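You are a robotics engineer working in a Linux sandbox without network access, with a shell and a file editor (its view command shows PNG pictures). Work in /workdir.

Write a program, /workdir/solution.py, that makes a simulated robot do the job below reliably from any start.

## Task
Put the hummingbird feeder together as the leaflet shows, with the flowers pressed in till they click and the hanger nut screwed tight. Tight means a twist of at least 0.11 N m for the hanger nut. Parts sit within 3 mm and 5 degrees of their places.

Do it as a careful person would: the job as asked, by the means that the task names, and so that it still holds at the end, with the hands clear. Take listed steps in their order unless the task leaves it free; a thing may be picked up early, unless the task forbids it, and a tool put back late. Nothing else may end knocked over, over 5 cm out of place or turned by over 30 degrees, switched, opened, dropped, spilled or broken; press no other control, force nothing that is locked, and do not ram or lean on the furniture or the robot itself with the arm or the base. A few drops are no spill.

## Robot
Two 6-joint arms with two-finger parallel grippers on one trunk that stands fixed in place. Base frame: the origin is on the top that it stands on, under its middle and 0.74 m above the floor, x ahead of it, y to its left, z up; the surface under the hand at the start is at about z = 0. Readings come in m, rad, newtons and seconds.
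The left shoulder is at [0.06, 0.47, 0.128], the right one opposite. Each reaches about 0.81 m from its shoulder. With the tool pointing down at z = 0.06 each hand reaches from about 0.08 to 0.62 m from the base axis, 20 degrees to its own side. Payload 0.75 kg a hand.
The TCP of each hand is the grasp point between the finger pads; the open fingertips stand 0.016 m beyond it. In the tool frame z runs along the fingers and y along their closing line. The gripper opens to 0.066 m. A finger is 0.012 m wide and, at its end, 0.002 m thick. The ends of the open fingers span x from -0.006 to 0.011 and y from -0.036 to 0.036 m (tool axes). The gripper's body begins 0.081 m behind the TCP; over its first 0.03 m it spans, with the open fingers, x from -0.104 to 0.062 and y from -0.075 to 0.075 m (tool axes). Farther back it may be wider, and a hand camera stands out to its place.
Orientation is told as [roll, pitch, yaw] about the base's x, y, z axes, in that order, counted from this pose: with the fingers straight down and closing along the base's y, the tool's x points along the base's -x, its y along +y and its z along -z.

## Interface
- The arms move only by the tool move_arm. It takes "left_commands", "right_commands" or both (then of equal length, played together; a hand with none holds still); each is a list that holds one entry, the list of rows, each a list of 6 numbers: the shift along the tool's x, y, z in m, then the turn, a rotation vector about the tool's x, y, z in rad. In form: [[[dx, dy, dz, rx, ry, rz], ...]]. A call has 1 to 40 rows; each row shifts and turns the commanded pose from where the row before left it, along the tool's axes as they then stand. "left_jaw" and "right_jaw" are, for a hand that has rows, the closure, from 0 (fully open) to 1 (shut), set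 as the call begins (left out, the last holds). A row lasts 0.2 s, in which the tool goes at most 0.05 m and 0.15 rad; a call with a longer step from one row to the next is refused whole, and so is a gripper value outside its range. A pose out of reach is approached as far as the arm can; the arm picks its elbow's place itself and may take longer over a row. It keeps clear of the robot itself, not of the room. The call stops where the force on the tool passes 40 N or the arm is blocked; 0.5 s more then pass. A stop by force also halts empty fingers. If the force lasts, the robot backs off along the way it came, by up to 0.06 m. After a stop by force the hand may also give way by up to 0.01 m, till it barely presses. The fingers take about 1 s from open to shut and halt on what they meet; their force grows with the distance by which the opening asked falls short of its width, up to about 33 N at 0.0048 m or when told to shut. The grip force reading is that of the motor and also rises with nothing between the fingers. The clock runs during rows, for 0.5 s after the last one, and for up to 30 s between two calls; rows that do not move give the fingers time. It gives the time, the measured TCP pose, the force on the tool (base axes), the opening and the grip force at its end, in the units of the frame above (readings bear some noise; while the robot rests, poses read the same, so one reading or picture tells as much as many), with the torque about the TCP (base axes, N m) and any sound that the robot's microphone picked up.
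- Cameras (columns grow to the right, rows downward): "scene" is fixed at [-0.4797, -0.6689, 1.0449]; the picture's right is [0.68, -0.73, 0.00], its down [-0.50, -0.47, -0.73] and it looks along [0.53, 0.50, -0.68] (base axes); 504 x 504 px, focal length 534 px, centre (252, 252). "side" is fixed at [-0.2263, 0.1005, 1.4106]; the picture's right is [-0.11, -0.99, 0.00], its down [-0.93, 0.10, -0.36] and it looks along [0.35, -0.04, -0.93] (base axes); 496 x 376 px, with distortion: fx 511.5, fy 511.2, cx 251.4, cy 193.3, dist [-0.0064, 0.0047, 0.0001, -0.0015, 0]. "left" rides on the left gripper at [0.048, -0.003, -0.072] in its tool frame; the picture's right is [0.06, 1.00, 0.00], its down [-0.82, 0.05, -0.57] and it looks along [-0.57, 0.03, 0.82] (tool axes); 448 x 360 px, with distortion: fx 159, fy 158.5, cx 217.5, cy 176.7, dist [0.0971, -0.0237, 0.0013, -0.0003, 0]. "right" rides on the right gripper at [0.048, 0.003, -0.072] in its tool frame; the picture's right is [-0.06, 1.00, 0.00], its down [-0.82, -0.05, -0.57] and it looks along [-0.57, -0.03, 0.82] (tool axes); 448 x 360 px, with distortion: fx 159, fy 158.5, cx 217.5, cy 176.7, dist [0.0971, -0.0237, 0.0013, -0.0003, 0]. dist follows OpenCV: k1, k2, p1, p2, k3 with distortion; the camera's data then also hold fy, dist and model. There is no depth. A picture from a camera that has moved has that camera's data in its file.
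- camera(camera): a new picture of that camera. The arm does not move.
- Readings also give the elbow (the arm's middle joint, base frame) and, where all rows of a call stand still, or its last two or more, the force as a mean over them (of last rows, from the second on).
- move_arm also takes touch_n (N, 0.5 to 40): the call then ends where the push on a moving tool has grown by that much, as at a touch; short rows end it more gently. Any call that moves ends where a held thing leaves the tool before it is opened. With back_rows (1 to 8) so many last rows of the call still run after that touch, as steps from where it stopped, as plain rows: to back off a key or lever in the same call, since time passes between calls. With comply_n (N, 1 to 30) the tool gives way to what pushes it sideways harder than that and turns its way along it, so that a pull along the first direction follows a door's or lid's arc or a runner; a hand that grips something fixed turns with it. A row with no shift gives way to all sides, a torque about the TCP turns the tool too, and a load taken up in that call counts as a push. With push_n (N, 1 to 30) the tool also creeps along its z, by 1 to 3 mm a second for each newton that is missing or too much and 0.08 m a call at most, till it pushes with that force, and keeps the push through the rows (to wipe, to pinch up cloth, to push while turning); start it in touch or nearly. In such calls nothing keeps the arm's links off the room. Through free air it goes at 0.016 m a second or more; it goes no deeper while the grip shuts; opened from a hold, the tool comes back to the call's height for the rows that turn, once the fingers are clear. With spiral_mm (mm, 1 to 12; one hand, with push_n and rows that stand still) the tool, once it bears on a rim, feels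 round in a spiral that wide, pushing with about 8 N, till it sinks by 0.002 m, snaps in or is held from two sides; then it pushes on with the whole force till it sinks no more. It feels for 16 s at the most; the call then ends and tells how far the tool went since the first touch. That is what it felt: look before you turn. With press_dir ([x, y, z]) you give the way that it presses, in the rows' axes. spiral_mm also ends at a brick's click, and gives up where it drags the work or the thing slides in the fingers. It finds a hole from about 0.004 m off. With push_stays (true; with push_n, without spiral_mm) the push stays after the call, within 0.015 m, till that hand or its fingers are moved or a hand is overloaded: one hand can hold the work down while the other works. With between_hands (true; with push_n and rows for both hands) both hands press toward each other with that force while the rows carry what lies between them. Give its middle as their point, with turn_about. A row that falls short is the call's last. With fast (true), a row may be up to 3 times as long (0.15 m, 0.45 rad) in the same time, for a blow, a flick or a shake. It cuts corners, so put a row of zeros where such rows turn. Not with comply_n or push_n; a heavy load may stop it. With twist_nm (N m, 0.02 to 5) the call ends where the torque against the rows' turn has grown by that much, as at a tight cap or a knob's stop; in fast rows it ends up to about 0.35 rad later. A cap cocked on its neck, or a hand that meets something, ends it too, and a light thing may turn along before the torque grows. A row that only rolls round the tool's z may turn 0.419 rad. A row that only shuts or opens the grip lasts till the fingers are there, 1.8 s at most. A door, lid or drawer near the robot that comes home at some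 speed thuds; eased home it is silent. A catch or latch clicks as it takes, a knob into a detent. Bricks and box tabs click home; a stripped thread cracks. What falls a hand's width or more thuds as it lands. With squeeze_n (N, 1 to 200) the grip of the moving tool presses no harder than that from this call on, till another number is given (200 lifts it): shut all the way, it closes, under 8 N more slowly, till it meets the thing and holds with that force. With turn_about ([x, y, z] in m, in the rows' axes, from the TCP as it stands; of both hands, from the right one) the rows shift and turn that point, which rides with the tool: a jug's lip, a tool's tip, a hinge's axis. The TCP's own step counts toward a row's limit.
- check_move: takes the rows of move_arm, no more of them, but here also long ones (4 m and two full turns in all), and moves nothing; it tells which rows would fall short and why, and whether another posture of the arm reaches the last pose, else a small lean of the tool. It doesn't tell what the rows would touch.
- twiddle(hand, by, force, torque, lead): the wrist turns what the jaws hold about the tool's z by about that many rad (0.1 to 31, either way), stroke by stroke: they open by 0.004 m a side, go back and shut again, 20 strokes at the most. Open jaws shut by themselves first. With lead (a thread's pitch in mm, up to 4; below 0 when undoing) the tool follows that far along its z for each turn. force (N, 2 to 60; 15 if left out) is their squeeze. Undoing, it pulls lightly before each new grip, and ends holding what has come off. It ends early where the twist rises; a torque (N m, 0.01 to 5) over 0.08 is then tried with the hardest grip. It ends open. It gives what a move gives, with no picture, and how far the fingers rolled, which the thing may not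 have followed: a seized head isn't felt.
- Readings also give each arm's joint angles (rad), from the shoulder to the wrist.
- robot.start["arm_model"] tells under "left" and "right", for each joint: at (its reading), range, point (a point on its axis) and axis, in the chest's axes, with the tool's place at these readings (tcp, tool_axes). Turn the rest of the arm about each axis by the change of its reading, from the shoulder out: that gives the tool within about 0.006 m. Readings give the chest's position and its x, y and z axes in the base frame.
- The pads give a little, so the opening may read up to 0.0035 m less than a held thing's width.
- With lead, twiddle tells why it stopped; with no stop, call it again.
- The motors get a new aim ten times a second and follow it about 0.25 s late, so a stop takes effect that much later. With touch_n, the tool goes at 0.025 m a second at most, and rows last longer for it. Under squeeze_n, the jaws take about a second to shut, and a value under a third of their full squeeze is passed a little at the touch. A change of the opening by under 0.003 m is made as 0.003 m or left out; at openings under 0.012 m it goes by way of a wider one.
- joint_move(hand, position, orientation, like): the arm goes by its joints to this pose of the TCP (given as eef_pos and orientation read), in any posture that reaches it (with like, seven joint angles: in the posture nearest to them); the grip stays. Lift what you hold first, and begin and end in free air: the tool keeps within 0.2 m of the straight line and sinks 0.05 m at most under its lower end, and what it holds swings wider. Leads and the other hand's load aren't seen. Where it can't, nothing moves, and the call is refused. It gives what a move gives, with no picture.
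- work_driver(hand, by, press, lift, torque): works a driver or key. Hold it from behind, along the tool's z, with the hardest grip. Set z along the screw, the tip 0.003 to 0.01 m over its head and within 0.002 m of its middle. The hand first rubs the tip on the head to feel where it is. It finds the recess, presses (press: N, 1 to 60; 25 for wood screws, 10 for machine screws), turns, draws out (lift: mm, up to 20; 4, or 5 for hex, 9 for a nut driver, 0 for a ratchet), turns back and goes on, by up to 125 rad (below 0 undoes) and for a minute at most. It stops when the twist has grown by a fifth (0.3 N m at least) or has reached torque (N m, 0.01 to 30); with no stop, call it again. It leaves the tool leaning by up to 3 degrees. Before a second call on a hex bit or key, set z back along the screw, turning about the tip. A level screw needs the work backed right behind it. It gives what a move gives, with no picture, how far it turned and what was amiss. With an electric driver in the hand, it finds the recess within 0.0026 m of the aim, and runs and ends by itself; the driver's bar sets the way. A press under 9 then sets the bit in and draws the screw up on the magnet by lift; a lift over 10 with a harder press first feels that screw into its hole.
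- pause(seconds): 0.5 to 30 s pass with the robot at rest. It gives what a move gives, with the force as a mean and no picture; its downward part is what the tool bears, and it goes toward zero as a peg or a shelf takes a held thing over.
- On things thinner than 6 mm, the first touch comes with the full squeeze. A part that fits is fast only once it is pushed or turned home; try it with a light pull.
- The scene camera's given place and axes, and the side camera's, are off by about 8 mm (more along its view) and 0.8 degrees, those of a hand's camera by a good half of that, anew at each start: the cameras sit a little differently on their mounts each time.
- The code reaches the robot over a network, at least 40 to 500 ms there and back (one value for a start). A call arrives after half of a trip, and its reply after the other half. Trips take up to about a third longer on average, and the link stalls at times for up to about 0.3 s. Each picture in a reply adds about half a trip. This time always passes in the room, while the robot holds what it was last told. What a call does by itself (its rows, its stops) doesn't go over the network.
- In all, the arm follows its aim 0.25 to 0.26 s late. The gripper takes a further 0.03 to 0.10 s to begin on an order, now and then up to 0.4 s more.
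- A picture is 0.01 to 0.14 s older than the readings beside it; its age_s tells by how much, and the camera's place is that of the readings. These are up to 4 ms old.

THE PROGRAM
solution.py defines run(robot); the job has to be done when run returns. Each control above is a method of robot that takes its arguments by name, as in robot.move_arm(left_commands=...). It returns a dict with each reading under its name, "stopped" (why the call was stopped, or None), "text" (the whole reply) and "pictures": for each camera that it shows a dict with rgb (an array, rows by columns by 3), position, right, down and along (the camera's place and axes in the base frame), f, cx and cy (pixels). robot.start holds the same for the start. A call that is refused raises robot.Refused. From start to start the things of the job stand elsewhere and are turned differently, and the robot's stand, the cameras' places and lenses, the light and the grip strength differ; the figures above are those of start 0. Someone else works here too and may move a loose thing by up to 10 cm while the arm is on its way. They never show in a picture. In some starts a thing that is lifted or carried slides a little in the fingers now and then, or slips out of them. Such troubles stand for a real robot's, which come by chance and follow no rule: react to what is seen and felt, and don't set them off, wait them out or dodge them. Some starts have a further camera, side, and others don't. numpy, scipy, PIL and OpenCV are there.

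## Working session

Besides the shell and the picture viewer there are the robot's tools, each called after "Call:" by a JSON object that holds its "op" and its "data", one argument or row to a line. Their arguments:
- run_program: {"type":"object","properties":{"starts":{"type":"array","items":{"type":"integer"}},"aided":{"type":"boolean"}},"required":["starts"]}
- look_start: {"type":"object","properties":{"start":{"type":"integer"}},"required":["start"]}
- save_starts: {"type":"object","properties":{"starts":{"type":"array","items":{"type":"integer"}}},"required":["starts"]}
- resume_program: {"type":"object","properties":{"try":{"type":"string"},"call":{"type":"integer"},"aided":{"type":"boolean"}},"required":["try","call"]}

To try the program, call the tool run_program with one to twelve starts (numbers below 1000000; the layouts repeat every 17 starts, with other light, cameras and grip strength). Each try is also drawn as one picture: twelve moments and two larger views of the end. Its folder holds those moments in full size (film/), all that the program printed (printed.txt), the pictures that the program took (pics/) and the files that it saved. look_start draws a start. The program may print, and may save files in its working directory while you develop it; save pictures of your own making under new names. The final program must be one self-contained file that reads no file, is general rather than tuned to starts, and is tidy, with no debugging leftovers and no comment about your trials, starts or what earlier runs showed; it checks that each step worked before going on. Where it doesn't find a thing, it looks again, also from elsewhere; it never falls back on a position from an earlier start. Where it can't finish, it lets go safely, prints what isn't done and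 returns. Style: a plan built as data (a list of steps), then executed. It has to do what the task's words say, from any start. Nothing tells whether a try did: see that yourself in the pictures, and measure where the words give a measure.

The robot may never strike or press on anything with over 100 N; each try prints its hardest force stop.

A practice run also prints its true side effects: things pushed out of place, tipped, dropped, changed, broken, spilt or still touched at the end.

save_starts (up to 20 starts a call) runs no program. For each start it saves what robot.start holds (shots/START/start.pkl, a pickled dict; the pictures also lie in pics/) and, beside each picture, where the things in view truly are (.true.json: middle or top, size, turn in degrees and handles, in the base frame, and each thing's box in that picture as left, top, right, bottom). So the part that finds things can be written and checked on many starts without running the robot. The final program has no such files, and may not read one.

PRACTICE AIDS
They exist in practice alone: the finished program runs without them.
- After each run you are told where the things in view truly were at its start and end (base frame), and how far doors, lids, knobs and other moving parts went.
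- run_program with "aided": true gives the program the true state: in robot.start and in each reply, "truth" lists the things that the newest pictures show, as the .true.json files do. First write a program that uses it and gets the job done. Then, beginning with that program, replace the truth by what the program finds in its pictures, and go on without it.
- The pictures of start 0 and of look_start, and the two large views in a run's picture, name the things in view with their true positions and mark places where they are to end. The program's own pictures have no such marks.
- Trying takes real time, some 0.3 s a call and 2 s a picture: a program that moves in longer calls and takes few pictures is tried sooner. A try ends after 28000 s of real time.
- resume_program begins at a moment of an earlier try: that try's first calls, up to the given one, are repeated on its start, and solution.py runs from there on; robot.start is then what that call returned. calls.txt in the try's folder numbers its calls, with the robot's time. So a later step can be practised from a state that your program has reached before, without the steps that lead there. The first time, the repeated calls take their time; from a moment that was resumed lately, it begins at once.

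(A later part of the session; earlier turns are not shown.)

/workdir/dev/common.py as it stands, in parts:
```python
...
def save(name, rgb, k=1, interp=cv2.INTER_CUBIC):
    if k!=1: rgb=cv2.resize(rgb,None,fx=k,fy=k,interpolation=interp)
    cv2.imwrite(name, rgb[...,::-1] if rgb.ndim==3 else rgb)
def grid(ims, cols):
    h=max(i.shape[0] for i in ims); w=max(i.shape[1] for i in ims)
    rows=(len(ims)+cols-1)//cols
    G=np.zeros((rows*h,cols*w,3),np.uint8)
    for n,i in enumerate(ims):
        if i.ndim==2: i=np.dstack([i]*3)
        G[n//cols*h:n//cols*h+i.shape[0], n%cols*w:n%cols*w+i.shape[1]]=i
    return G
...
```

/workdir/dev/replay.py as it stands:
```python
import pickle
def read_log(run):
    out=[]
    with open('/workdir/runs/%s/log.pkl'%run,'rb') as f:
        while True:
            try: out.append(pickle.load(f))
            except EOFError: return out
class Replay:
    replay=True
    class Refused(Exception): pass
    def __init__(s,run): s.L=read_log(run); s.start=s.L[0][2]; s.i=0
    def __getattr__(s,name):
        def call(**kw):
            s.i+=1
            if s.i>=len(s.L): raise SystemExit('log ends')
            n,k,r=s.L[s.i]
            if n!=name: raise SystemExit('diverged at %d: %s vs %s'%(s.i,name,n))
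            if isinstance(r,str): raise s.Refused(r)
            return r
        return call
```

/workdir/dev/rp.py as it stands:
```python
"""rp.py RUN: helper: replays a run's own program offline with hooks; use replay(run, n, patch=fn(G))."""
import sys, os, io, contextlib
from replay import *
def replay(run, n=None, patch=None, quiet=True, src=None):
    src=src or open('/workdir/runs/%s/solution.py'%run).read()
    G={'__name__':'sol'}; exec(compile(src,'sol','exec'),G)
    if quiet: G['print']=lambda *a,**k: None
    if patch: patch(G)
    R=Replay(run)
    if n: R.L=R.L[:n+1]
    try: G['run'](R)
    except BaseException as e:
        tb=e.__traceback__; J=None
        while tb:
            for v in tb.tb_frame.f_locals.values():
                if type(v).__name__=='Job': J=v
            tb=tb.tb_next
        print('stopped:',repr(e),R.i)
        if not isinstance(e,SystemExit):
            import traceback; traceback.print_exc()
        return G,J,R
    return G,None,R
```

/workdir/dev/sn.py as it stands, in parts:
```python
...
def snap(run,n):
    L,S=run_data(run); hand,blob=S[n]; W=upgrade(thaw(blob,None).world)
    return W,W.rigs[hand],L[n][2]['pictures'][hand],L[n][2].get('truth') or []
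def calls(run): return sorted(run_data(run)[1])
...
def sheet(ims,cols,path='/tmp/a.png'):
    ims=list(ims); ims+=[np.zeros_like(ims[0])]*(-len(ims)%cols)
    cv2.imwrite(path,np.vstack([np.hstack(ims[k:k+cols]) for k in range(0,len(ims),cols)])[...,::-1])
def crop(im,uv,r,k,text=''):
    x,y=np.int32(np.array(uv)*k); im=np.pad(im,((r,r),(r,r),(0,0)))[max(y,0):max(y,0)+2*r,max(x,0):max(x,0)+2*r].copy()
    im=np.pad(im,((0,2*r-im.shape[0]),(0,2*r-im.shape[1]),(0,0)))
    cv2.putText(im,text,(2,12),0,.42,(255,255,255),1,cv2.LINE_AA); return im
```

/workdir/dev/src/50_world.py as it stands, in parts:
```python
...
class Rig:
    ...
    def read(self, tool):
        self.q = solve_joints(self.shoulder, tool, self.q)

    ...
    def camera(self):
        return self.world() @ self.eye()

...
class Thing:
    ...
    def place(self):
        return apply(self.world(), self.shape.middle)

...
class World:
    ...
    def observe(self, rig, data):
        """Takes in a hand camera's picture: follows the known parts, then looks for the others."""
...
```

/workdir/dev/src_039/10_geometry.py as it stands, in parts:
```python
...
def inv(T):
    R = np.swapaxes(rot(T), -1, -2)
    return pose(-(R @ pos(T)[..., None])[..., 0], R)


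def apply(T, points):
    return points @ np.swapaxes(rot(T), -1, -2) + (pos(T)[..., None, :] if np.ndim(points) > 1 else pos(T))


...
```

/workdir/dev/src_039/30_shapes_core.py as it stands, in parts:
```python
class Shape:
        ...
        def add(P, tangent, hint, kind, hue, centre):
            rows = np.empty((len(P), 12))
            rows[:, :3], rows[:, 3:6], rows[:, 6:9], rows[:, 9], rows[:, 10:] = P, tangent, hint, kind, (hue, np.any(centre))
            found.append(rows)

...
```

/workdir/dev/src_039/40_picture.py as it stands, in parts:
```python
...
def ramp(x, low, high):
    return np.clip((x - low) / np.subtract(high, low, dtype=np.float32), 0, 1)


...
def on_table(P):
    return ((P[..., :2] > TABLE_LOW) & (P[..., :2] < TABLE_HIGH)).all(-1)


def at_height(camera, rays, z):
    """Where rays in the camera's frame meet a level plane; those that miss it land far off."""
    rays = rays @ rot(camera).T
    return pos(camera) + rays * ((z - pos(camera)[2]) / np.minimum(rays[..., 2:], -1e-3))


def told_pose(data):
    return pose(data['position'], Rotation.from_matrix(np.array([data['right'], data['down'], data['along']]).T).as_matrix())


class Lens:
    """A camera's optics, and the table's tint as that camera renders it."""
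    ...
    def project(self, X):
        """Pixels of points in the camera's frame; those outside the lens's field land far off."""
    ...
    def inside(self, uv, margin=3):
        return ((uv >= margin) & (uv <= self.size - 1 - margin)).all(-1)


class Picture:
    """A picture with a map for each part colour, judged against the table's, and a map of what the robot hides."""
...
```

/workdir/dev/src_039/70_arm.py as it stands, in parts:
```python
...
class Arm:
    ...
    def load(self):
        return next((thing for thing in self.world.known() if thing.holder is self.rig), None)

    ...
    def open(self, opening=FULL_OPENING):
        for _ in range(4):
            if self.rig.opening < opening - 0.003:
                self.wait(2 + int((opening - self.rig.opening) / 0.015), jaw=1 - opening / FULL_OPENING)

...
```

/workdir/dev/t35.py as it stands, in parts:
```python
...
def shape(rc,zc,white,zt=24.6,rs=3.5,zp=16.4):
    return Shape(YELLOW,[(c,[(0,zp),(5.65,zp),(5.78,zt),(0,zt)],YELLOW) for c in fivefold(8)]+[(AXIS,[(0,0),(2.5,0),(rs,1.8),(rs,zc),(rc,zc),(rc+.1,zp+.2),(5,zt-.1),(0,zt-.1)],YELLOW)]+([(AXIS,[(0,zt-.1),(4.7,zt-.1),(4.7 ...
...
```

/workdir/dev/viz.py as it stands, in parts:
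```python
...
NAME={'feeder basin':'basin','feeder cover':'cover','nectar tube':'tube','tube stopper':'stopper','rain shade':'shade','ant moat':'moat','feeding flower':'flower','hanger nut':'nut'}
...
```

View /tmp/b.png

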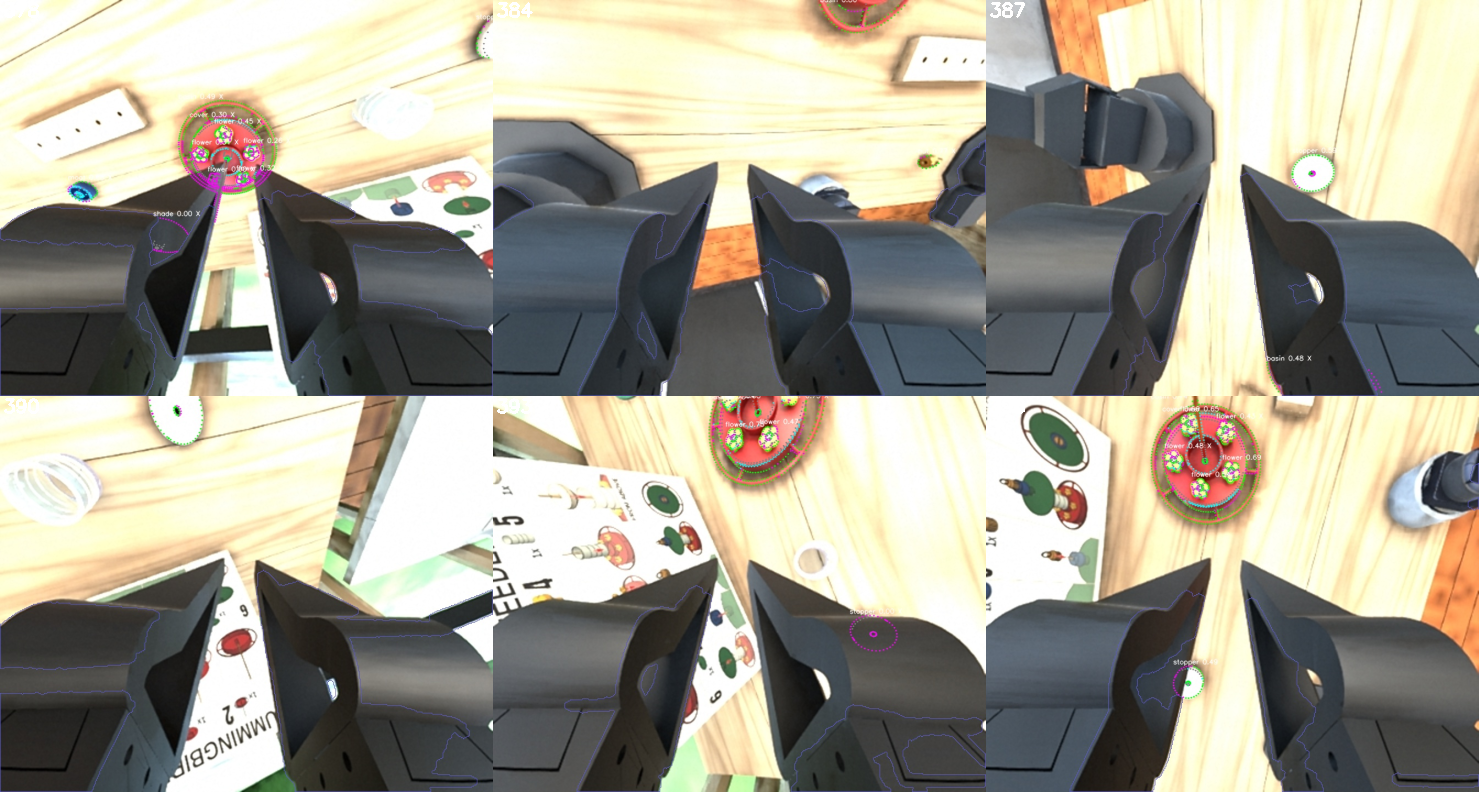

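View /tmp/a.png

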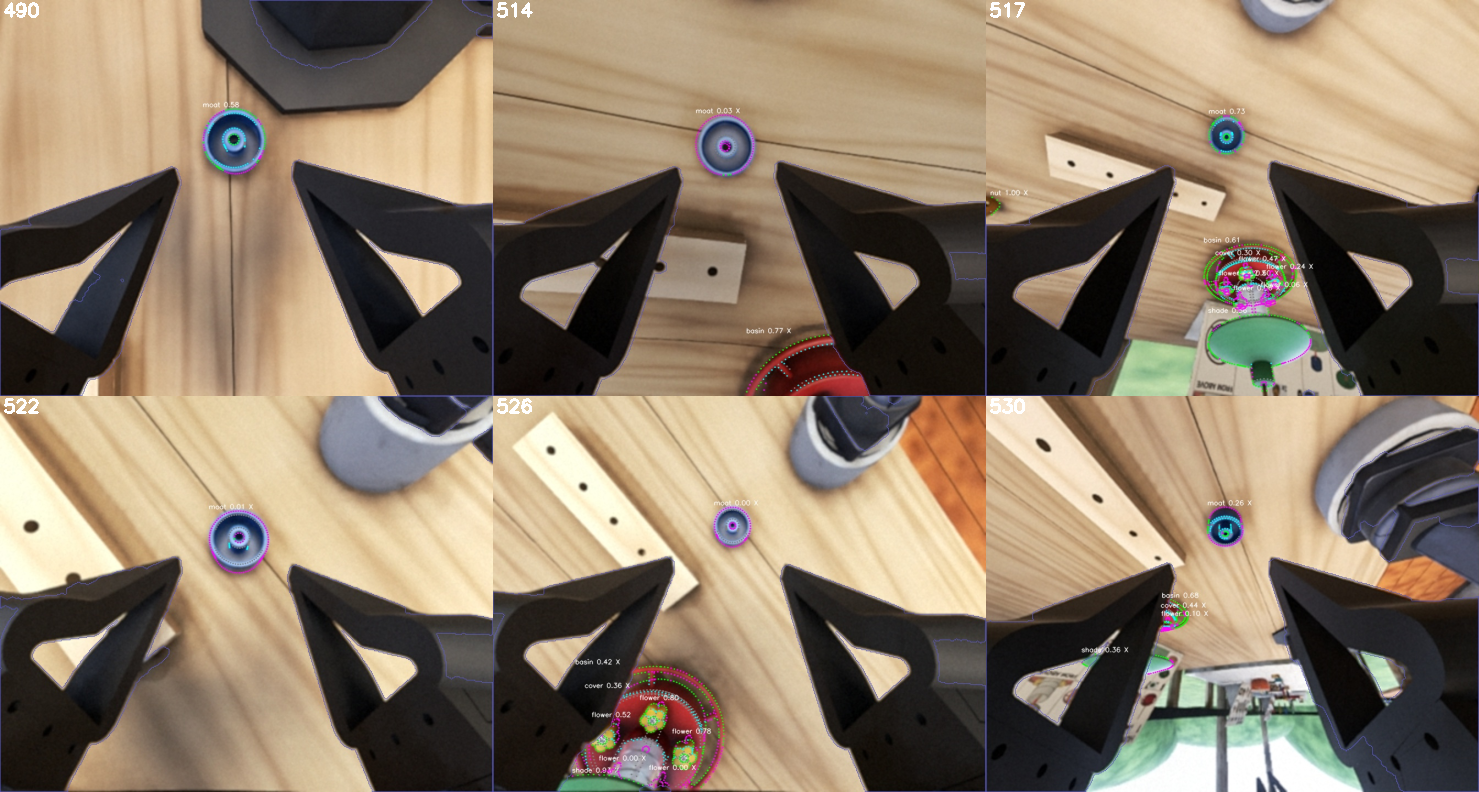

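Call:
{"op": "save_starts", "data": {
  "starts": [1000,1001,1002,1003,1004,1005,1006,1007,1008,1009,1010,1011,1012,1013,1014,1015,1016,1017,1018,1019]
}}

```text
shots/1000: start.pkl, pics/000_scene.true.json, pics/000_right.true.json, pics/000_left.true.json, pics/000_side.true.json
shots/1001: start.pkl, pics/000_scene.true.json, pics/000_right.true.json, pics/000_left.true.json, pics/000_side.true.json
shots/1002: start.pkl, pics/000_scene.true.json, pics/000_right.true.json, pics/000_left.true.json, pics/000_side.true.json
shots/1003: start.pkl, pics/000_scene.true.json, pics/000_right.true.json, pics/000_left.true.json, pics/000_side.true.json
shots/1004: start.pkl, pics/000_scene.true.json, pics/000_right.true.json, pics/000_left.true.json, pics/000_side.true.json
shots/1005: start.pkl, pics/000_scene.true.json, pics/000_right.true.json, pics/000_left.true.json, pics/000_side.true.json
shots/1006: start.pkl, pics/000_scene.true.json, pics/000_right.true.json, pics/000_left.true.json, pics/000_side.true.json
shots/1007: start.pkl, pics/000_scene.true.json, pics/000_right.true.json, pics/000_left.true.json, pics/000_side.true.json
shots/1008: start.pkl, pics/000_scene.true.json, pics/000_right.true.json, pics/000_left.true.json, pics/000_side.true.json
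shots/1009: start.pkl, pics/000_scene.true.json, pics/000_right.true.json, pics/000_left.true.json, pics/000_side.true.json
shots/1010: start.pkl, pics/000_scene.true.json, pics/000_right.true.json, pics/000_left.true.json, pics/000_side.true.json
shots/1011: start.pkl, pics/000_scene.true.json, pics/000_right.true.json, pics/000_left.true.json, pics/000_side.true.json
shots/1012: start.pkl, pics/000_scene.true.json, pics/000_right.true.json, pics/000_left.true.json, pics/000_side.true.json
shots/1013: start.pkl, pics/000_scene.true.json, pics/000_right.true.json, pics/000_left.true.json, pics/000_side.true.json
shots/1014: start.pkl, pics/000_scene.true.json, pics/000_right.true.json, pics/000_left.true.json, pics/000_side.true.json
shots/1015: start.pkl, pics/000_scene.true.json, pics/000_right.true.json, pics/000_left.true.json, pics/000_side.true.json
shots/1016: start.pkl, pics/000_scene.true.json, pics/000_right.true.json, pics/000_left.true.json, pics/000_side.true.json
shots/1017: start.pkl, pics/000_scene.true.json, pics/000_right.true.json, pics/000_left.true.json, pics/000_side.true.json
shots/1018: start.pkl, pics/000_scene.true.json, pics/000_right.true.json, pics/000_left.true.json, pics/000_side.true.json
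shots/1019: start.pkl, pics/000_scene.true.json, pics/000_right.true.json, pics/000_left.true.json, pics/000_side.true.json
```

Call:
{"op": "save_starts", "data": {
  "starts": [1020,1021,1022,1023,1024,1025,1026,1027,1028,1029,1030,1031,1032,1033,1034,1035,1036,1037,1038,1039]
}}

```text
shots/1020: start.pkl, pics/000_scene.true.json, pics/000_right.true.json, pics/000_left.true.json, pics/000_side.true.json
shots/1021: start.pkl, pics/000_scene.true.json, pics/000_right.true.json, pics/000_left.true.json, pics/000_side.true.json
shots/1022: start.pkl, pics/000_scene.true.json, pics/000_right.true.json, pics/000_left.true.json, pics/000_side.true.json
shots/1023: start.pkl, pics/000_scene.true.json, pics/000_right.true.json, pics/000_left.true.json, pics/000_side.true.json
shots/1024: start.pkl, pics/000_scene.true.json, pics/000_right.true.json, pics/000_left.true.json, pics/000_side.true.json
shots/1025: start.pkl, pics/000_scene.true.json, pics/000_right.true.json, pics/000_left.true.json, pics/000_side.true.json
shots/1026: start.pkl, pics/000_scene.true.json, pics/000_right.true.json, pics/000_left.true.json, pics/000_side.true.json
shots/1027: start.pkl, pics/000_scene.true.json, pics/000_right.true.json, pics/000_left.true.json, pics/000_side.true.json
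shots/1028: start.pkl, pics/000_scene.true.json, pics/000_right.true.json, pics/000_left.true.json, pics/000_side.true.json
shots/1029: start.pkl, pics/000_scene.true.json, pics/000_right.true.json, pics/000_left.true.json, pics/000_side.true.json
shots/1030: start.pkl, pics/000_scene.true.json, pics/000_right.true.json, pics/000_left.true.json, pics/000_side.true.json
shots/1031: start.pkl, pics/000_scene.true.json, pics/000_right.true.json, pics/000_left.true.json, pics/000_side.true.json
shots/1032: start.pkl, pics/000_scene.true.json, pics/000_right.true.json, pics/000_left.true.json, pics/000_side.true.json
shots/1033: start.pkl, pics/000_scene.true.json, pics/000_right.true.json, pics/000_left.true.json, pics/000_side.true.json
shots/1034: start.pkl, pics/000_scene.true.json, pics/000_right.true.json, pics/000_left.true.json, pics/000_side.true.json
shots/1035: start.pkl, pics/000_scene.true.json, pics/000_right.true.json, pics/000_left.true.json, pics/000_side.true.json
shots/1036: start.pkl, pics/000_scene.true.json, pics/000_right.true.json, pics/000_left.true.json, pics/000_side.true.json
shots/1037: start.pkl, pics/000_scene.true.json, pics/000_right.true.json, pics/000_left.true.json, pics/000_side.true.json
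shots/1038: start.pkl, pics/000_scene.true.json, pics/000_right.true.json, pics/000_left.true.json, pics/000_side.true.json
shots/1039: start.pkl, pics/000_scene.true.json, pics/000_right.true.json, pics/000_left.true.json, pics/000_side.true.json
```

```bash
cd /workdir/dev; cat common.py | head -60; cat viz.py | cut -c1-200; df -h /workdir | tail -1; du -sh ../runs; ls ../runs/*/log.pkl | wc -l; ls ../runs/*/log.pkl | sed 's/.*runs.//; s/.log.pkl//' | tr '\n' ' '; cat ../shots/89/pics/000_left.true.json | head -c 900
```

```text
import pickle, json, glob, numpy as np, cv2
def load(s):
    return pickle.load(open(f'/workdir/shots/{s}/start.pkl','rb'))
def truth(s):
    out=[]
    for f in sorted(glob.glob(f'/workdir/shots/{s}/pics/*.true.json')):
        for t in json.load(open(f))['things']:
            if not any(o['name']==t['name'] and o['centre']==t['centre'] for o in out): out.append(t)
    return out
def save(name, rgb, k=1, interp=cv2.INTER_CUBIC):
    if k!=1: rgb=cv2.resize(rgb,None,fx=k,fy=k,interpolation=interp)
    cv2.imwrite(name, rgb[...,::-1] if rgb.ndim==3 else rgb)
def grid(ims, cols):
    h=max(i.shape[0] for i in ims); w=max(i.shape[1] for i in ims)
    rows=(len(ims)+cols-1)//cols
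    G=np.zeros((rows*h,cols*w,3),np.uint8)
    for n,i in enumerate(ims):
        if i.ndim==2: i=np.dstack([i]*3)
        G[n//cols*h:n//cols*h+i.shape[0], n%cols*w:n%cols*w+i.shape[1]]=i
    return G
from scipy.spatial.transform import Rotation as Rot
np.set_printoptions(precision=4,suppress=True,linewidth=200)
def shots(run):
    """list of (tag, hand, picture, last readings)"""
    L=pickle.load(open(f'/workdir/runs/{run}/log.pkl','rb')); out=[]; last=None
    for l in L:
        if l[0]=='cmd': continue
        if isinstance(l[2],str) and l[2]=='camera':
            for c,p in l[4]['pictures'].items(): out.append((l[0],c,p,last))
        else: last=l[4]
    return out
def Kd(p): return np.array([[p['f'],0,p['cx']],[0,p.get('fy',p['f']),p['cy']],[0,0,1]]), np.array(p.get('dist',np.zeros(5)),float)
def camR(p):
    U,_,V=np.linalg.svd(np.array([p['right'],p['down'],p['along']]).T); return U@V
def pics(run):
    out=[]
    for f in sorted(glob.glob(f'/workdir/runs/{run}/pics/*.png')):
        b=f.split('/')[-1][:-4]
        if b.count('_')!=1: continue
        n,c=b.split('_')
        if c not in('left','right'): continue
        d=json.load(open(f[:-4]+'.json')); d['rgb']=cv2.imread(f)[...,::-1].copy(); out.append((int(n),c,d))
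    return out
def draw(W,rig,pic,k=2,only=None,box=None):
    im=cv2.resize(pic.rgb.astype(np.uint8),None,fx=k,fy=k,interpolation=cv2.INTER_CUBIC)
    cs,_=cv2.findContours(cv2.resize(pic.blocked.astype(np.uint8),None,fx=k,fy=k,interpolation=0),cv2.RETR_LIST,cv2.CHAIN_APPROX_NONE); cv2.drawContours(im,cs,-1,(90,90,200),1)
    for t in W.known():
        if only and t.kind not in only: continue
        T=inv(rig.camera())@t.world()
        if apply(T,t.shape.middle)[2]<0.01: continue
        m=Match(pic,t.shape,T,np.zeros((6,6)),W.in_front(rig,t))
        if not m.lay_out(): continue
        m.measure(2)
        for v,kd,o,c in zip(m.uv,m.kind,m.offset,m.clear):
            ok=c>.25 and abs(o)<1
            cv2.circle(im,(int(((v[0]+.5)*k-.5)*16),int(((v[1]+.5)*k-.5)*16)),14,((0,255,0) if kd<=1 else (0,255,255)) if ok else (255,0,255) if kd<=1 else (128,128,128),-1,cv2.LINE_AA,4)
        u=m.uv.min(0)*k; cv2.putText(im,'%s %.2f%s'%(t.kind,m.support,'' if t.match else ' X'),(int(u[0]),int(u[1])-3),0,.4,(255,255,255),1,cv2.LINE_AA)
    return im
NAME={'feeder basin':'basin','feeder cover':'cover','nectar tube':'tube','tube stopper':'stopper','rain shade':'shade','ant moat':'moat','feeding flower':'flower','hanger nut':'nut'}
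def compare(W,tr):
    out=[]
    for t in W.known():
        c=[o for o in tr if NAME.get(o['name'])==t.kind]
        if not c: continue
        p=apply(t.world(),UP*t.shape.height/2); o=min(c,key=lambda o:np.linalg.norm(p-o['centre']))
        out.append('%s%s %s tilt %.0f/%d n%d%s'%(t.kind,'' if t.holder is None else '*',np.round((p-o['centre'])*1e3,1),angle_between(axis_of(t.world()),UP)/DEG,o['tilt'],t.sightings,' MISS' if t.miss
    return '; '.join(out)
/dev/vda        252G  8.9G   73G  11% /
7.1G	../runs
94
002_start0 003_start0 004_start0 007_start0 007_start6 008_start0 009_start0 010_start0 011_start0 012_start0 013_start0 014_start0 015_start0 016_start0 017_start0 018_start0 019_start0 020_start0 021_start0 022_start0 023_start0 024_start0 025_start0 026_start2 028_start0 028_start1 029_start0 029_start1 030_start24 031_start37 031_start38 031_start39 031_start40 031_start41 031_start42 031_start43 031_start44 031_start45 031_start46 031_start47 031_start48 032_start49 032_start50 032_start51 032_start52 032_start53 032_start54 032_start55 032_start56 032_start57 032_start58 032_start59 032_start60 033_start52 034_start52 035_start52 036_start61 036_start62 036_start63 036_start64 036_start65 036_start66 036_start67 036_start68 036_start69 036_start70 036_start71 036_start72 037_start69 038_start69 039_start61 039_start62 039_start64 039_start66 039_start69 039_start71 039_start73 039_start74 039_start75 039_start76 039_start77 039_start78 042_start100 042_start101 042_start89 042_start91 042_start92 042_start93 042_start94 042_start95 042_start96 042_start97 042_start98 042_start99 {"time_s": 0.0, "things": [{"name": "feeder basin", "centre": [0.267, 0.026, 0.097], "size": [0.185, 0.186, 0.195], "yaw": -89.0, "tilt": 0, "foot_top_z": [0.0, 0.195], "box": [110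, -11, 267, 113]}, {"name": "feeder cover", "centre": [0.205, 0.286, 0.014], "size": [0.138, 0.138, 0.027], "yaw": 9.0, "tilt": 0, "foot_top_z": [0.0, 0.027], "box": [356, -11, 453, 48]}, {"name": "nectar tube", "centre": [0.226, 0.453, 0.043], "size": [0.05, 0.05, 0.085], "yaw": 165.0, "tilt": 0, "foot_top_z": [0.0, 0.085]}, {"name": "tube stopper", "centre": [0.344, 0.294, 0.009], "size": [0.054, 0.054, 0.017], "yaw": -90.0, "tilt": 0, "foot_top_z": [0.0, 0.017], "box": [344, 85, 392, 125]}, {"name": "rain shade", "centre": [0.558, -0.24, 0.021], "size": [0.15, 0.15, 0.041], "yaw": -175.0, "tilt": 0, "foot_top_z": [0.0, 0.041], "box": [72, 186, 112, 216]}, {"name": "ant moat", "centre": [0.435, -0.453, 0.011]
```

```bash
cd /workdir/dev; cat mksnaps.py sn.py | cut -c1-220; ls -la snaps | head -8; ls snaps | wc -l; cat > sheet.py <<'E'
import sys; from common import *
ims=[]
for s in eval(sys.argv[1]):
    S=load(s)
    for h in ('left','right'):
        a=cv2.resize(S['pictures'][h]['rgb'][:230],None,fx=.42,fy=.42,interpolation=cv2.INTER_AREA).copy(); cv2.putText(a,'%d%s'%(s,h[0]),(2,92),0,.4,(255,0,255),1); ims.append(a)
save('/tmp/a.png',grid(ims,8))
E
python3 sheet.py "range(1000,1040)"
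```

```text
from rp import *
import pickle,sys,io,contextlib,types
for run in sys.argv[1:]:
    S={}
    def patch(G):
        A=G['Arm']; snap=A.snap
        def s(a):
            d=snap(a); S[a.robot.n]=(a.hand,G['freeze'](types.SimpleNamespace(world=a.world))); return d
        A.snap=s
    with contextlib.redirect_stdout(io.StringIO()): replay(run,107 if run=='026_start2' else 330 if run in('027_start6',) else None,patch)
    pickle.dump(S,open('/workdir/runs/%s/snaps.pkl'%run,'wb')); print(run,len(S),flush=True)
"""Perception test bed: worlds as they stood before each look of a run, under the present source."""
import glob,pickle,functools
from replay import read_log
G={'__name__':'sol'}
exec(compile(''.join(open(f).read()+'\n' for f in sorted(glob.glob('/workdir/dev/src/*.py')))+open('/workdir/dev/rec.py').read()+open('/workdir/dev/viz.py').read()+open('/workdir/dev/exp/dbg.py').read().split('def wrap_m
globals().update({k:v for k,v in G.items() if not k.startswith('__')})
@functools.lru_cache(1)
def run_data(run):
    L=[x for x in read_log(run) if not isinstance(x[2],str)]
    S={}
    with open('/workdir/runs/%s/snaps.pkl'%run,'rb') as f:
        while True:
            try: S.update(pickle.load(f))
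            except EOFError: break
    return L,S
def upgrade(W):
    W.__dict__.setdefault('hints',{k:[] for k in SHAPES})
    for t in W.things:
        for k,v in Thing(t.kind,0).__dict__.items(): t.__dict__.setdefault(k,v)
    for r in W.rigs.values():
        for k,v in (('shunned',[]),): r.__dict__.setdefault(k,list(v))
    return W
def snap(run,n):
    L,S=run_data(run); hand,blob=S[n]; W=upgrade(thaw(blob,None).world)
    return W,W.rigs[hand],L[n][2]['pictures'][hand],L[n][2].get('truth') or []
def calls(run): return sorted(run_data(run)[1])
def truth_at(run,n): return run_data(run)[0][n][2].get('truth') or []
def runs(pat='0*'): return sorted(p.split('/')[3] for p in glob.glob('/workdir/runs/%s/snaps.pkl'%pat))
def sheet(ims,cols,path='/tmp/a.png'):
    ims=list(ims); ims+=[np.zeros_like(ims[0])]*(-len(ims)%cols)
    cv2.imwrite(path,np.vstack([np.hstack(ims[k:k+cols]) for k in range(0,len(ims),cols)])[...,::-1])
def crop(im,uv,r,k,text=''):
    x,y=np.int32(np.array(uv)*k); im=np.pad(im,((r,r),(r,r),(0,0)))[max(y,0):max(y,0)+2*r,max(x,0):max(x,0)+2*r].copy()
    im=np.pad(im,((0,2*r-im.shape[0]),(0,2*r-im.shape[1]),(0,0)))
    cv2.putText(im,text,(2,12),0,.42,(255,255,255),1,cv2.LINE_AA); return im
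total 444
drwxr-xr-x  2 agent agent   4096 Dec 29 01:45 .
drwxr-xr-x 10 agent agent   4096 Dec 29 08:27 ..
-rw-r--r--  1 agent agent 107726 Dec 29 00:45 030_start24_476.bin
-rw-r--r--  1 agent agent 107327 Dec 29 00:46 030_start32_408.bin
-rw-r--r--  1 agent agent 111430 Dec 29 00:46 030_start32_527.bin
-rw-r--r--  1 agent agent 108405 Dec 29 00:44 030_start6_484.bin
4
```

View /tmp/a.png

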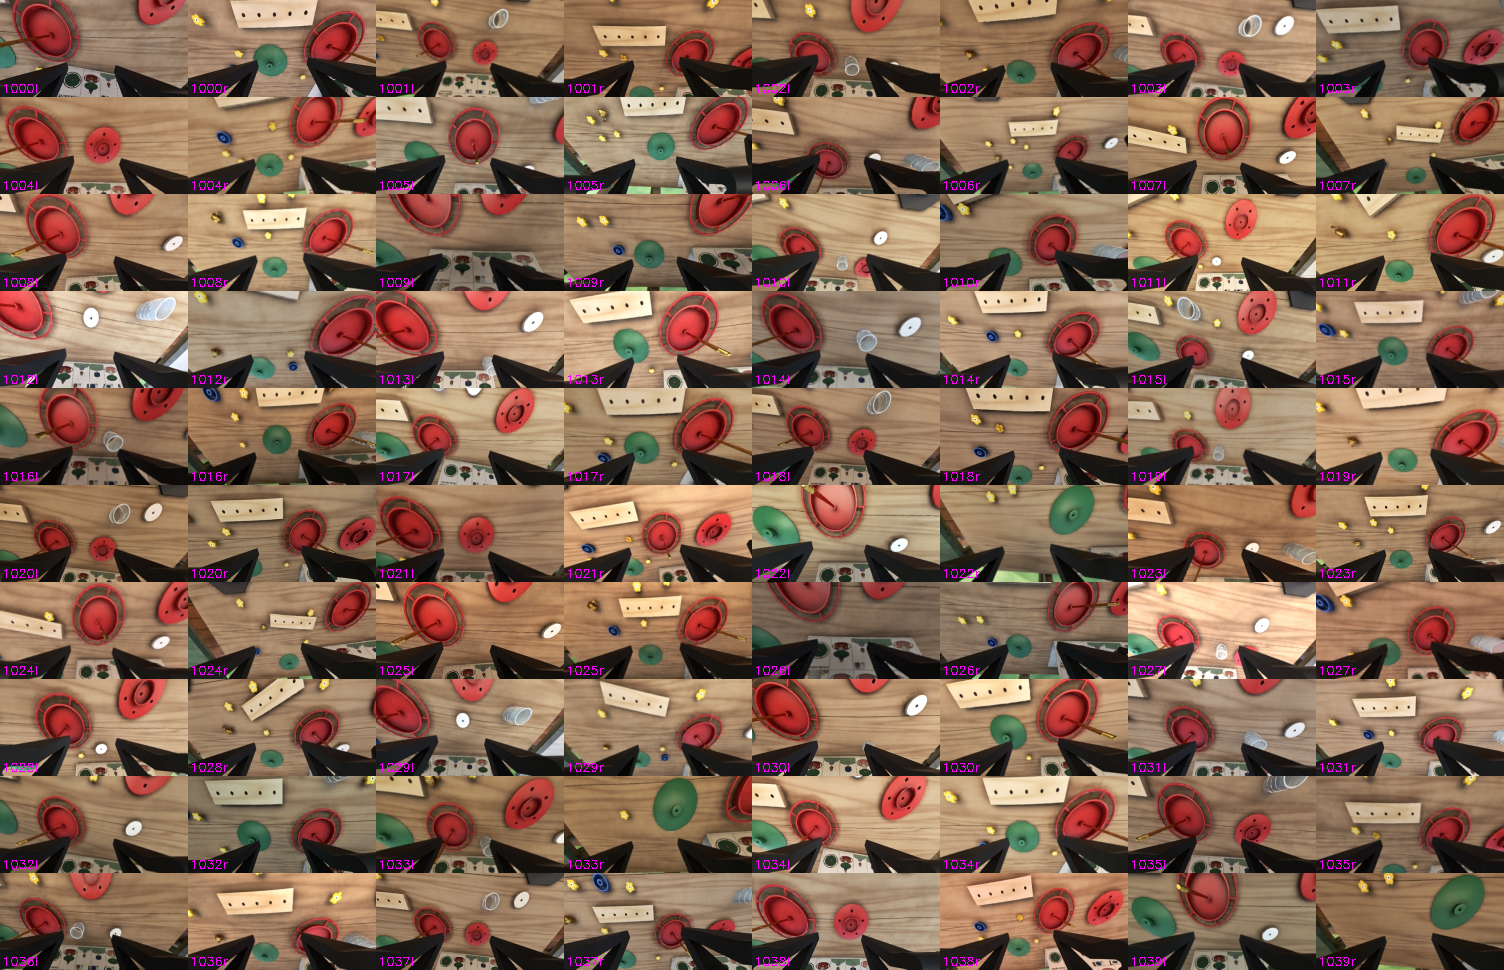

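```bash
cd /workdir/dev; ls ../runs/*/snaps.pkl | sed 's/.*runs.//; s/.snaps.pkl//' | tr '\n' ' '; echo; time python3 mksnaps.py 042_start96 & time python3 mksnaps.py 042_start101; wait
```

```text
026_start0 026_start2 026_start3 026_start4 027_start1 027_start10 027_start11 027_start12 027_start13 027_start14 027_start15 027_start5 027_start6 027_start7 027_start8 027_start9 030_start1 030_start12 030_start16 030_start2 030_start20 030_start24 030_start25 030_start28 030_start32 030_start5 030_start6 030_start9 
042_start101 214
042_start96 220
real	1m54.942s
user	1m56.110s
sys	0m0.447s

real	2m8.484s
user	2m3.103s
sys	0m0.651s
```

```bash
cd /workdir/dev; (ls -d ../runs/042_* ../runs/039_* ../runs/032_* ../runs/031_* ../runs/036_start{63,65,67,68,70,72} | sed 's/.*runs.//' | grep -v "042_start96\|042_start101" > /tmp/todo.txt; nohup nice -n 15 xargs -a /tmp/todo.txt -n1 -P2 python3 mksnaps.py > /tmp/mk.log 2>&1 &) ; cat > t62.py <<'E'
"""t62.py RUN kind n,n,..: raw crop, and maps round a part's true place."""
import sys
from sn import *
RUN,kind=sys.argv[1:3]; ims=[]
for n in map(int,sys.argv[3].split(',')):
    W,rig,d,tr=snap(RUN,n); pic=W.observe(rig,d); t=W[kind]
    p=t.place() if t.known else np.array([o['centre'] for o in tr if NAME.get(o['name'])==kind][0])
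    uv=rig.lens.project(apply(inv(rig.camera()),p[None]))[0]
    k=3; up=lambda a: cv2.resize(np.uint8(np.clip(a,0,255)),None,fx=k,fy=k,interpolation=cv2.INTER_CUBIC)
    g=lambda a: up(np.dstack([a*255]*3))
    c=t.shape.colour
    ims.append(np.vstack([crop(up(d['rgb']),uv,125,k,'%d %s'%(n,t.match and '%.2f'%t.match.support)),crop(g(pic.maps[c]),uv,125,k,'map'),crop(g(ramp(pic.pale,-.2,.6)),uv,125,k,'pale')]))
    x,y=np.int32(uv); print(n,'tints',np.median(rig.lens.tints,0).round(2),rig.lens.tints[-1].round(2),len(rig.lens.tints),'rgb',d['rgb'][y,x-12:x+13:4].tolist())
sheet(ims,len(ims))
E
python3 t62.py 042_start101 moat 490,514,517,522,526,530; cp /tmp/a.png /tmp/b.png; python3 - <<'E'
import sys; sys.path.insert(0,'/workdir/dev')
from sn import *
for n in calls('042_start96')[:60]:
    W,rig,d,tr=snap('042_start96',n)
    o=[o for o in tr if 'tube' in o['name'] and 'nectar' in o['name']]
    if o and 'box' in o[0]: print(n,rig.hand,o[0]['box'],end='; ')
    elif o: print(n,rig.hand,end='; ')
E
```

```text
490 tints [0.15 0.22] [0.15 0.22] 43 rgb [[93, 101, 130], [119, 158, 220], [79, 101, 144], [18, 34, 66], [109, 145, 207], [131, 155, 201], [97, 101, 125]]
514 tints [0.15 0.22] [0.14 0.23] 48 rgb [[112, 112, 126], [112, 121, 146], [140, 162, 192], [23, 20, 19], [26, 22, 22], [138, 158, 190], [115, 126, 150]]
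517 tints [0.15 0.22] [0.14 0.21] 49 rgb [[31, 51, 88], [39, 53, 79], [91, 141, 209], [36, 60, 107], [107, 147, 209], [48, 61, 89], [30, 49, 81]]
522 tints [0.11 0.21] [0.12 0.22] 52 rgb [[135, 141, 161], [76, 99, 140], [162, 199, 251], [159, 201, 248], [174, 208, 251], [130, 155, 195], [145, 155, 177]]
526 tints [0.11 0.21] [0.1  0.21] 53 rgb [[92, 106, 132], [127, 134, 155], [153, 186, 235], [88, 115, 152], [172, 203, 246], [139, 151, 178], [93, 102, 128]]
530 tints [0.15 0.22] [0.15 0.22] 50 rgb [[103, 141, 198], [37, 53, 80], [33, 51, 90], [8, 27, 67], [8, 25, 59], [52, 71, 107], [40, 60, 89]]
9 left; 12 left; 15 left; 18 left; 21 left; 24 left; 27 left; 30 left; 34 right; 37 right; 40 right; 43 right; 46 right; 49 right; 52 right; 55 right; 59 left; 62 left; 68 left; 71 left; 75 left; 107 left; 112 left; 115 left; 118 left; 121 left; 127 left; 130 left; 134 left; 150 left; 153 left; 161 left; 165 left; 169 left; 191 left; 195 right; 201 right; 204 right; 207 right; 222 right; 226 left; 235 left; 244 left; 248 right; 254 right; 258 right; 261 right; 280 right; 283 right; 287 left; 294 left; 303 left; 307 right; 310 right; 316 right; 321 right; 325 right; 338 right; 343 left; 346 left; 
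```

View /tmp/b.png

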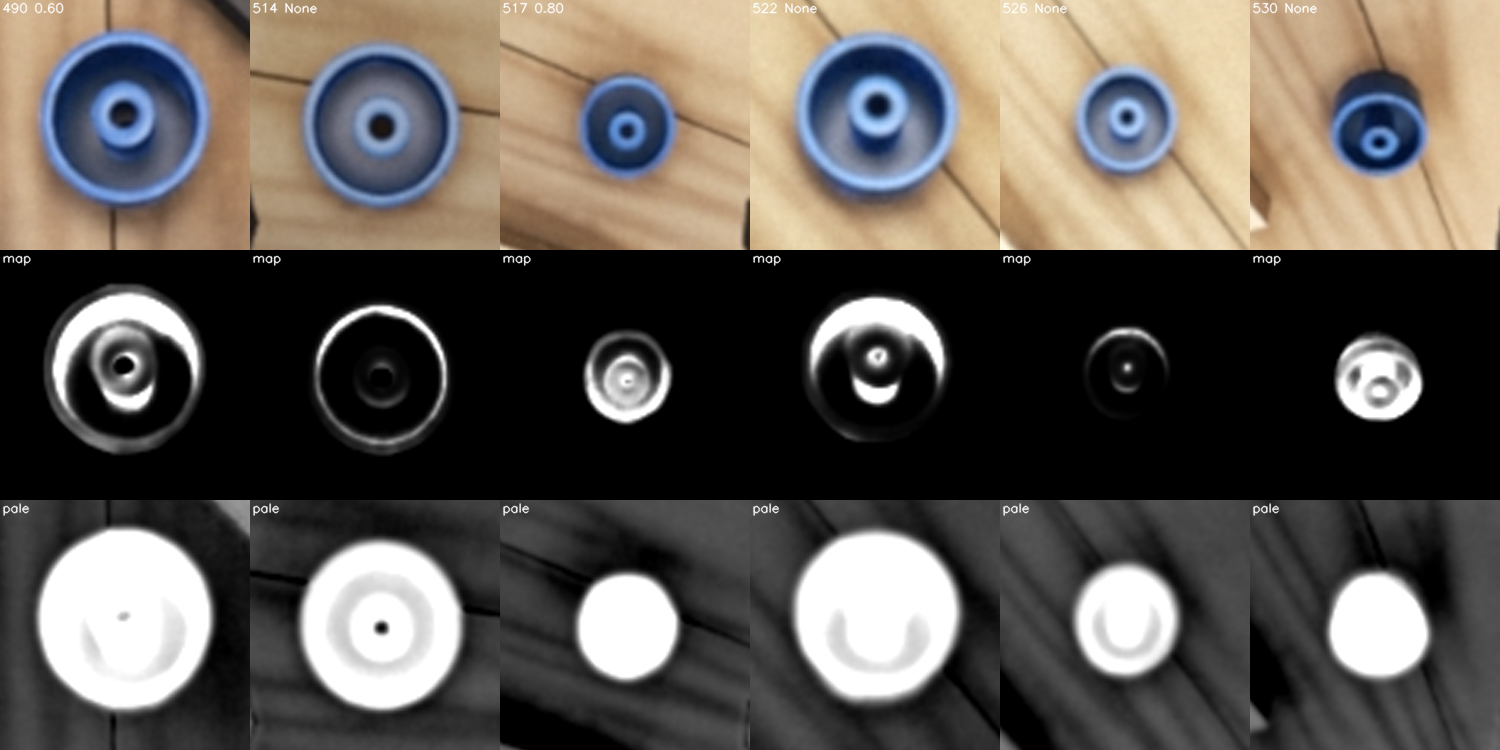

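```bash
cd /workdir/dev; python3 - <<'E'
from sn import *
p=np.array([.37,.271,.043]); out=[]
for n in calls('042_start96')[:85]:
    W,rig,d,tr=snap('042_start96',n); rig.read(told_pose(d)@inv(rig.mount))
    X=apply(inv(rig.camera()),p[None]); uv=rig.lens.project(X)[0]
    if rig.lens.inside(uv,10) and d['rgb'][int(uv[1]),int(uv[0])].max()>110: out.append('%d%s:%.2f'%(n,rig.hand[0],np.linalg.norm(X)))
print(out)
E
python3 t62.py 042_start96 tube 9,21,24,27,34,390
```

```text
['9l:0.35', '21l:0.29', '24l:0.31', '27l:0.31', '30l:0.28', '115l:0.28', '118l:0.43', '343l:0.22', '346l:0.25', '349l:0.24', '361l:0.52', '371r:0.60', '378l:0.36', '390l:0.29', '393l:0.31', '399l:0.27']
9 tints [0.18 0.25] [0.17 0.25] 2 rgb [[247, 248, 240], [254, 255, 255], [239, 248, 240], [255, 255, 253], [253, 255, 254], [251, 255, 248], [255, 255, 255]]
21 tints [0.17 0.25] [0.14 0.22] 5 rgb [[231, 228, 239], [255, 255, 244], [254, 253, 253], [241, 251, 249], [240, 255, 253], [234, 247, 243], [254, 255, 254]]
24 tints [0.17 0.25] [0.14 0.22] 5 rgb [[243, 223, 192], [245, 227, 192], [253, 237, 202], [220, 204, 175], [233, 222, 203], [255, 255, 255], [254, 255, 254]]
27 tints [0.17 0.24] [0.17 0.24] 6 rgb [[255, 255, 244], [255, 255, 253], [226, 210, 188], [223, 206, 178], [255, 255, 254], [255, 255, 254], [255, 255, 241]]
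34 tints [0.18 0.28] [0.17 0.28] 2 rgb [[16, 20, 17], [18, 20, 17], [18, 19, 17], [16, 18, 16], [16, 17, 15], [15, 18, 15], [20, 21, 18]]
390 tints [0.17 0.24] [0.19 0.25] 44 rgb [[254, 255, 255], [254, 255, 255], [228, 239, 232], [245, 255, 249], [249, 255, 250], [255, 255, 254], [232, 232, 221]]
```

View /tmp/a.png

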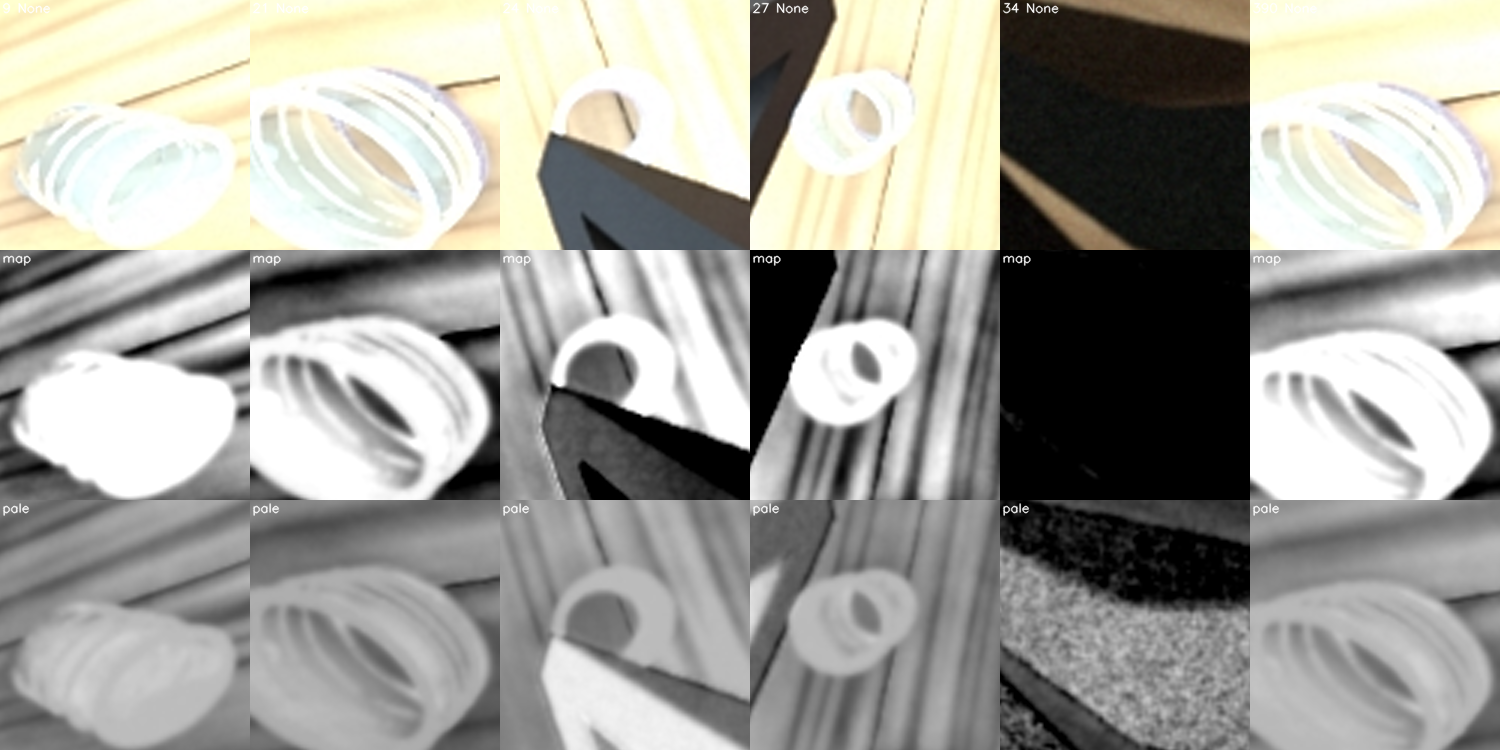

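```bash
cd /workdir/dev; cat > t64.py <<'E'
import glob,json,os
from sn import *
from PIL import Image
rows=[]; seen=set()
for f in sorted(glob.glob('/workdir/shots/*/pics/000_[lr]*.png')+glob.glob('/workdir/runs/0[34]*/pics/000_[lr]*.png')):
    s=int(f.split('/')[3].split('start')[-1]); h=os.path.basename(f)[4]
    if (s,h) in seen: continue
    seen.add((s,h)); d=json.load(open(f[:-3]+'json')); d['rgb']=np.array(Image.open(f).convert('RGB'))
    L=Lens(d); p=Picture(d['rgb'],L,told_pose(d))
    soft=cv2.GaussianBlur(p.rgb,(0,0),.6)[::4,::4]; px=soft[on_table(at_height(told_pose(d),L.grid,0.0))&(p.blocked[::4,::4]==0)]; px=px[px.max(1)>70]
    fing=soft[(np.arange(90)[:,None]>72)&((np.arange(112)<25)|(np.arange(112)>87))].reshape(-1,3)
    rows.append((s,h,*(L.tints[0] if L.tints else (np.nan,np.nan)),np.median(px[:,1]),(px[:,0]>249).mean(),*np.median(fing,0),np.percentile(fing.max(1),90)))
A=np.array([r[2:] for r in rows]); print(len(A))
for q in (0,2,10,50,90,98,100): print(q,np.nanpercentile(A,q,axis=0).round(2))
for k,sg in ((0,1),(0,-1),(1,1),(1,-1),(2,1),(2,-1)):
    print(k,sg,[('%d%s'%rows[i][:2],round(float(A[i,k]),2)) for i in np.argsort(sg*A[:,k])[:7]])
E
python3 t64.py; cat /tmp/mk.log
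```

```text
284
0 [ 0.08  0.16 87.14  0.    6.03  5.55  4.08 10.57]
2 [  0.12   0.17 100.89   0.     9.89  10.12   8.45  19.52]
10 [  0.15   0.2  109.65   0.    13.19  13.57  12.49  25.36]
50 [  0.21   0.26 127.66   0.    18.68  20.01  19.28  61.79]
90 [  0.26   0.32 156.83   0.05  25.64  26.76  26.7  187.74]
98 [  0.31   0.35 178.61   0.13  30.36  31.42  32.49 220.08]
100 [  0.32   0.37 251.98   0.7   46.46  50.99  52.67 249.9 ]
0 1 [('21r', 0.08), ('100r', 0.1), ('101l', 0.11), ('44r', 0.12), ('1032r', 0.12), ('44l', 0.12), ('1012l', 0.12)]
0 -1 [('80r', 0.32), ('1023l', 0.32), ('1038r', 0.32), ('1027r', 0.32), ('56r', 0.32), ('1025l', 0.31), ('15r', 0.31)]
1 1 [('1012l', 0.16), ('13l', 0.16), ('1031l', 0.16), ('1014l', 0.16), ('21r', 0.17), ('1012r', 0.17), ('1000l', 0.17)]
1 -1 [('1033r', 0.37), ('56r', 0.36), ('1023l', 0.36), ('92l', 0.36), ('1025l', 0.35), ('1033l', 0.35), ('16l', 0.35)]
2 1 [('27r', 87.14), ('33r', 92.55), ('1026l', 93.88), ('50r', 99.7), ('66l', 100.22), ('1016l', 100.66), ('61r', 101.01)]
2 -1 [('96l', 251.98), ('1027l', 195.14), ('68l', 188.61), ('30l', 182.83), ('101l', 182.82), ('1012l', 181.33), ('21r', 177.2)]
```

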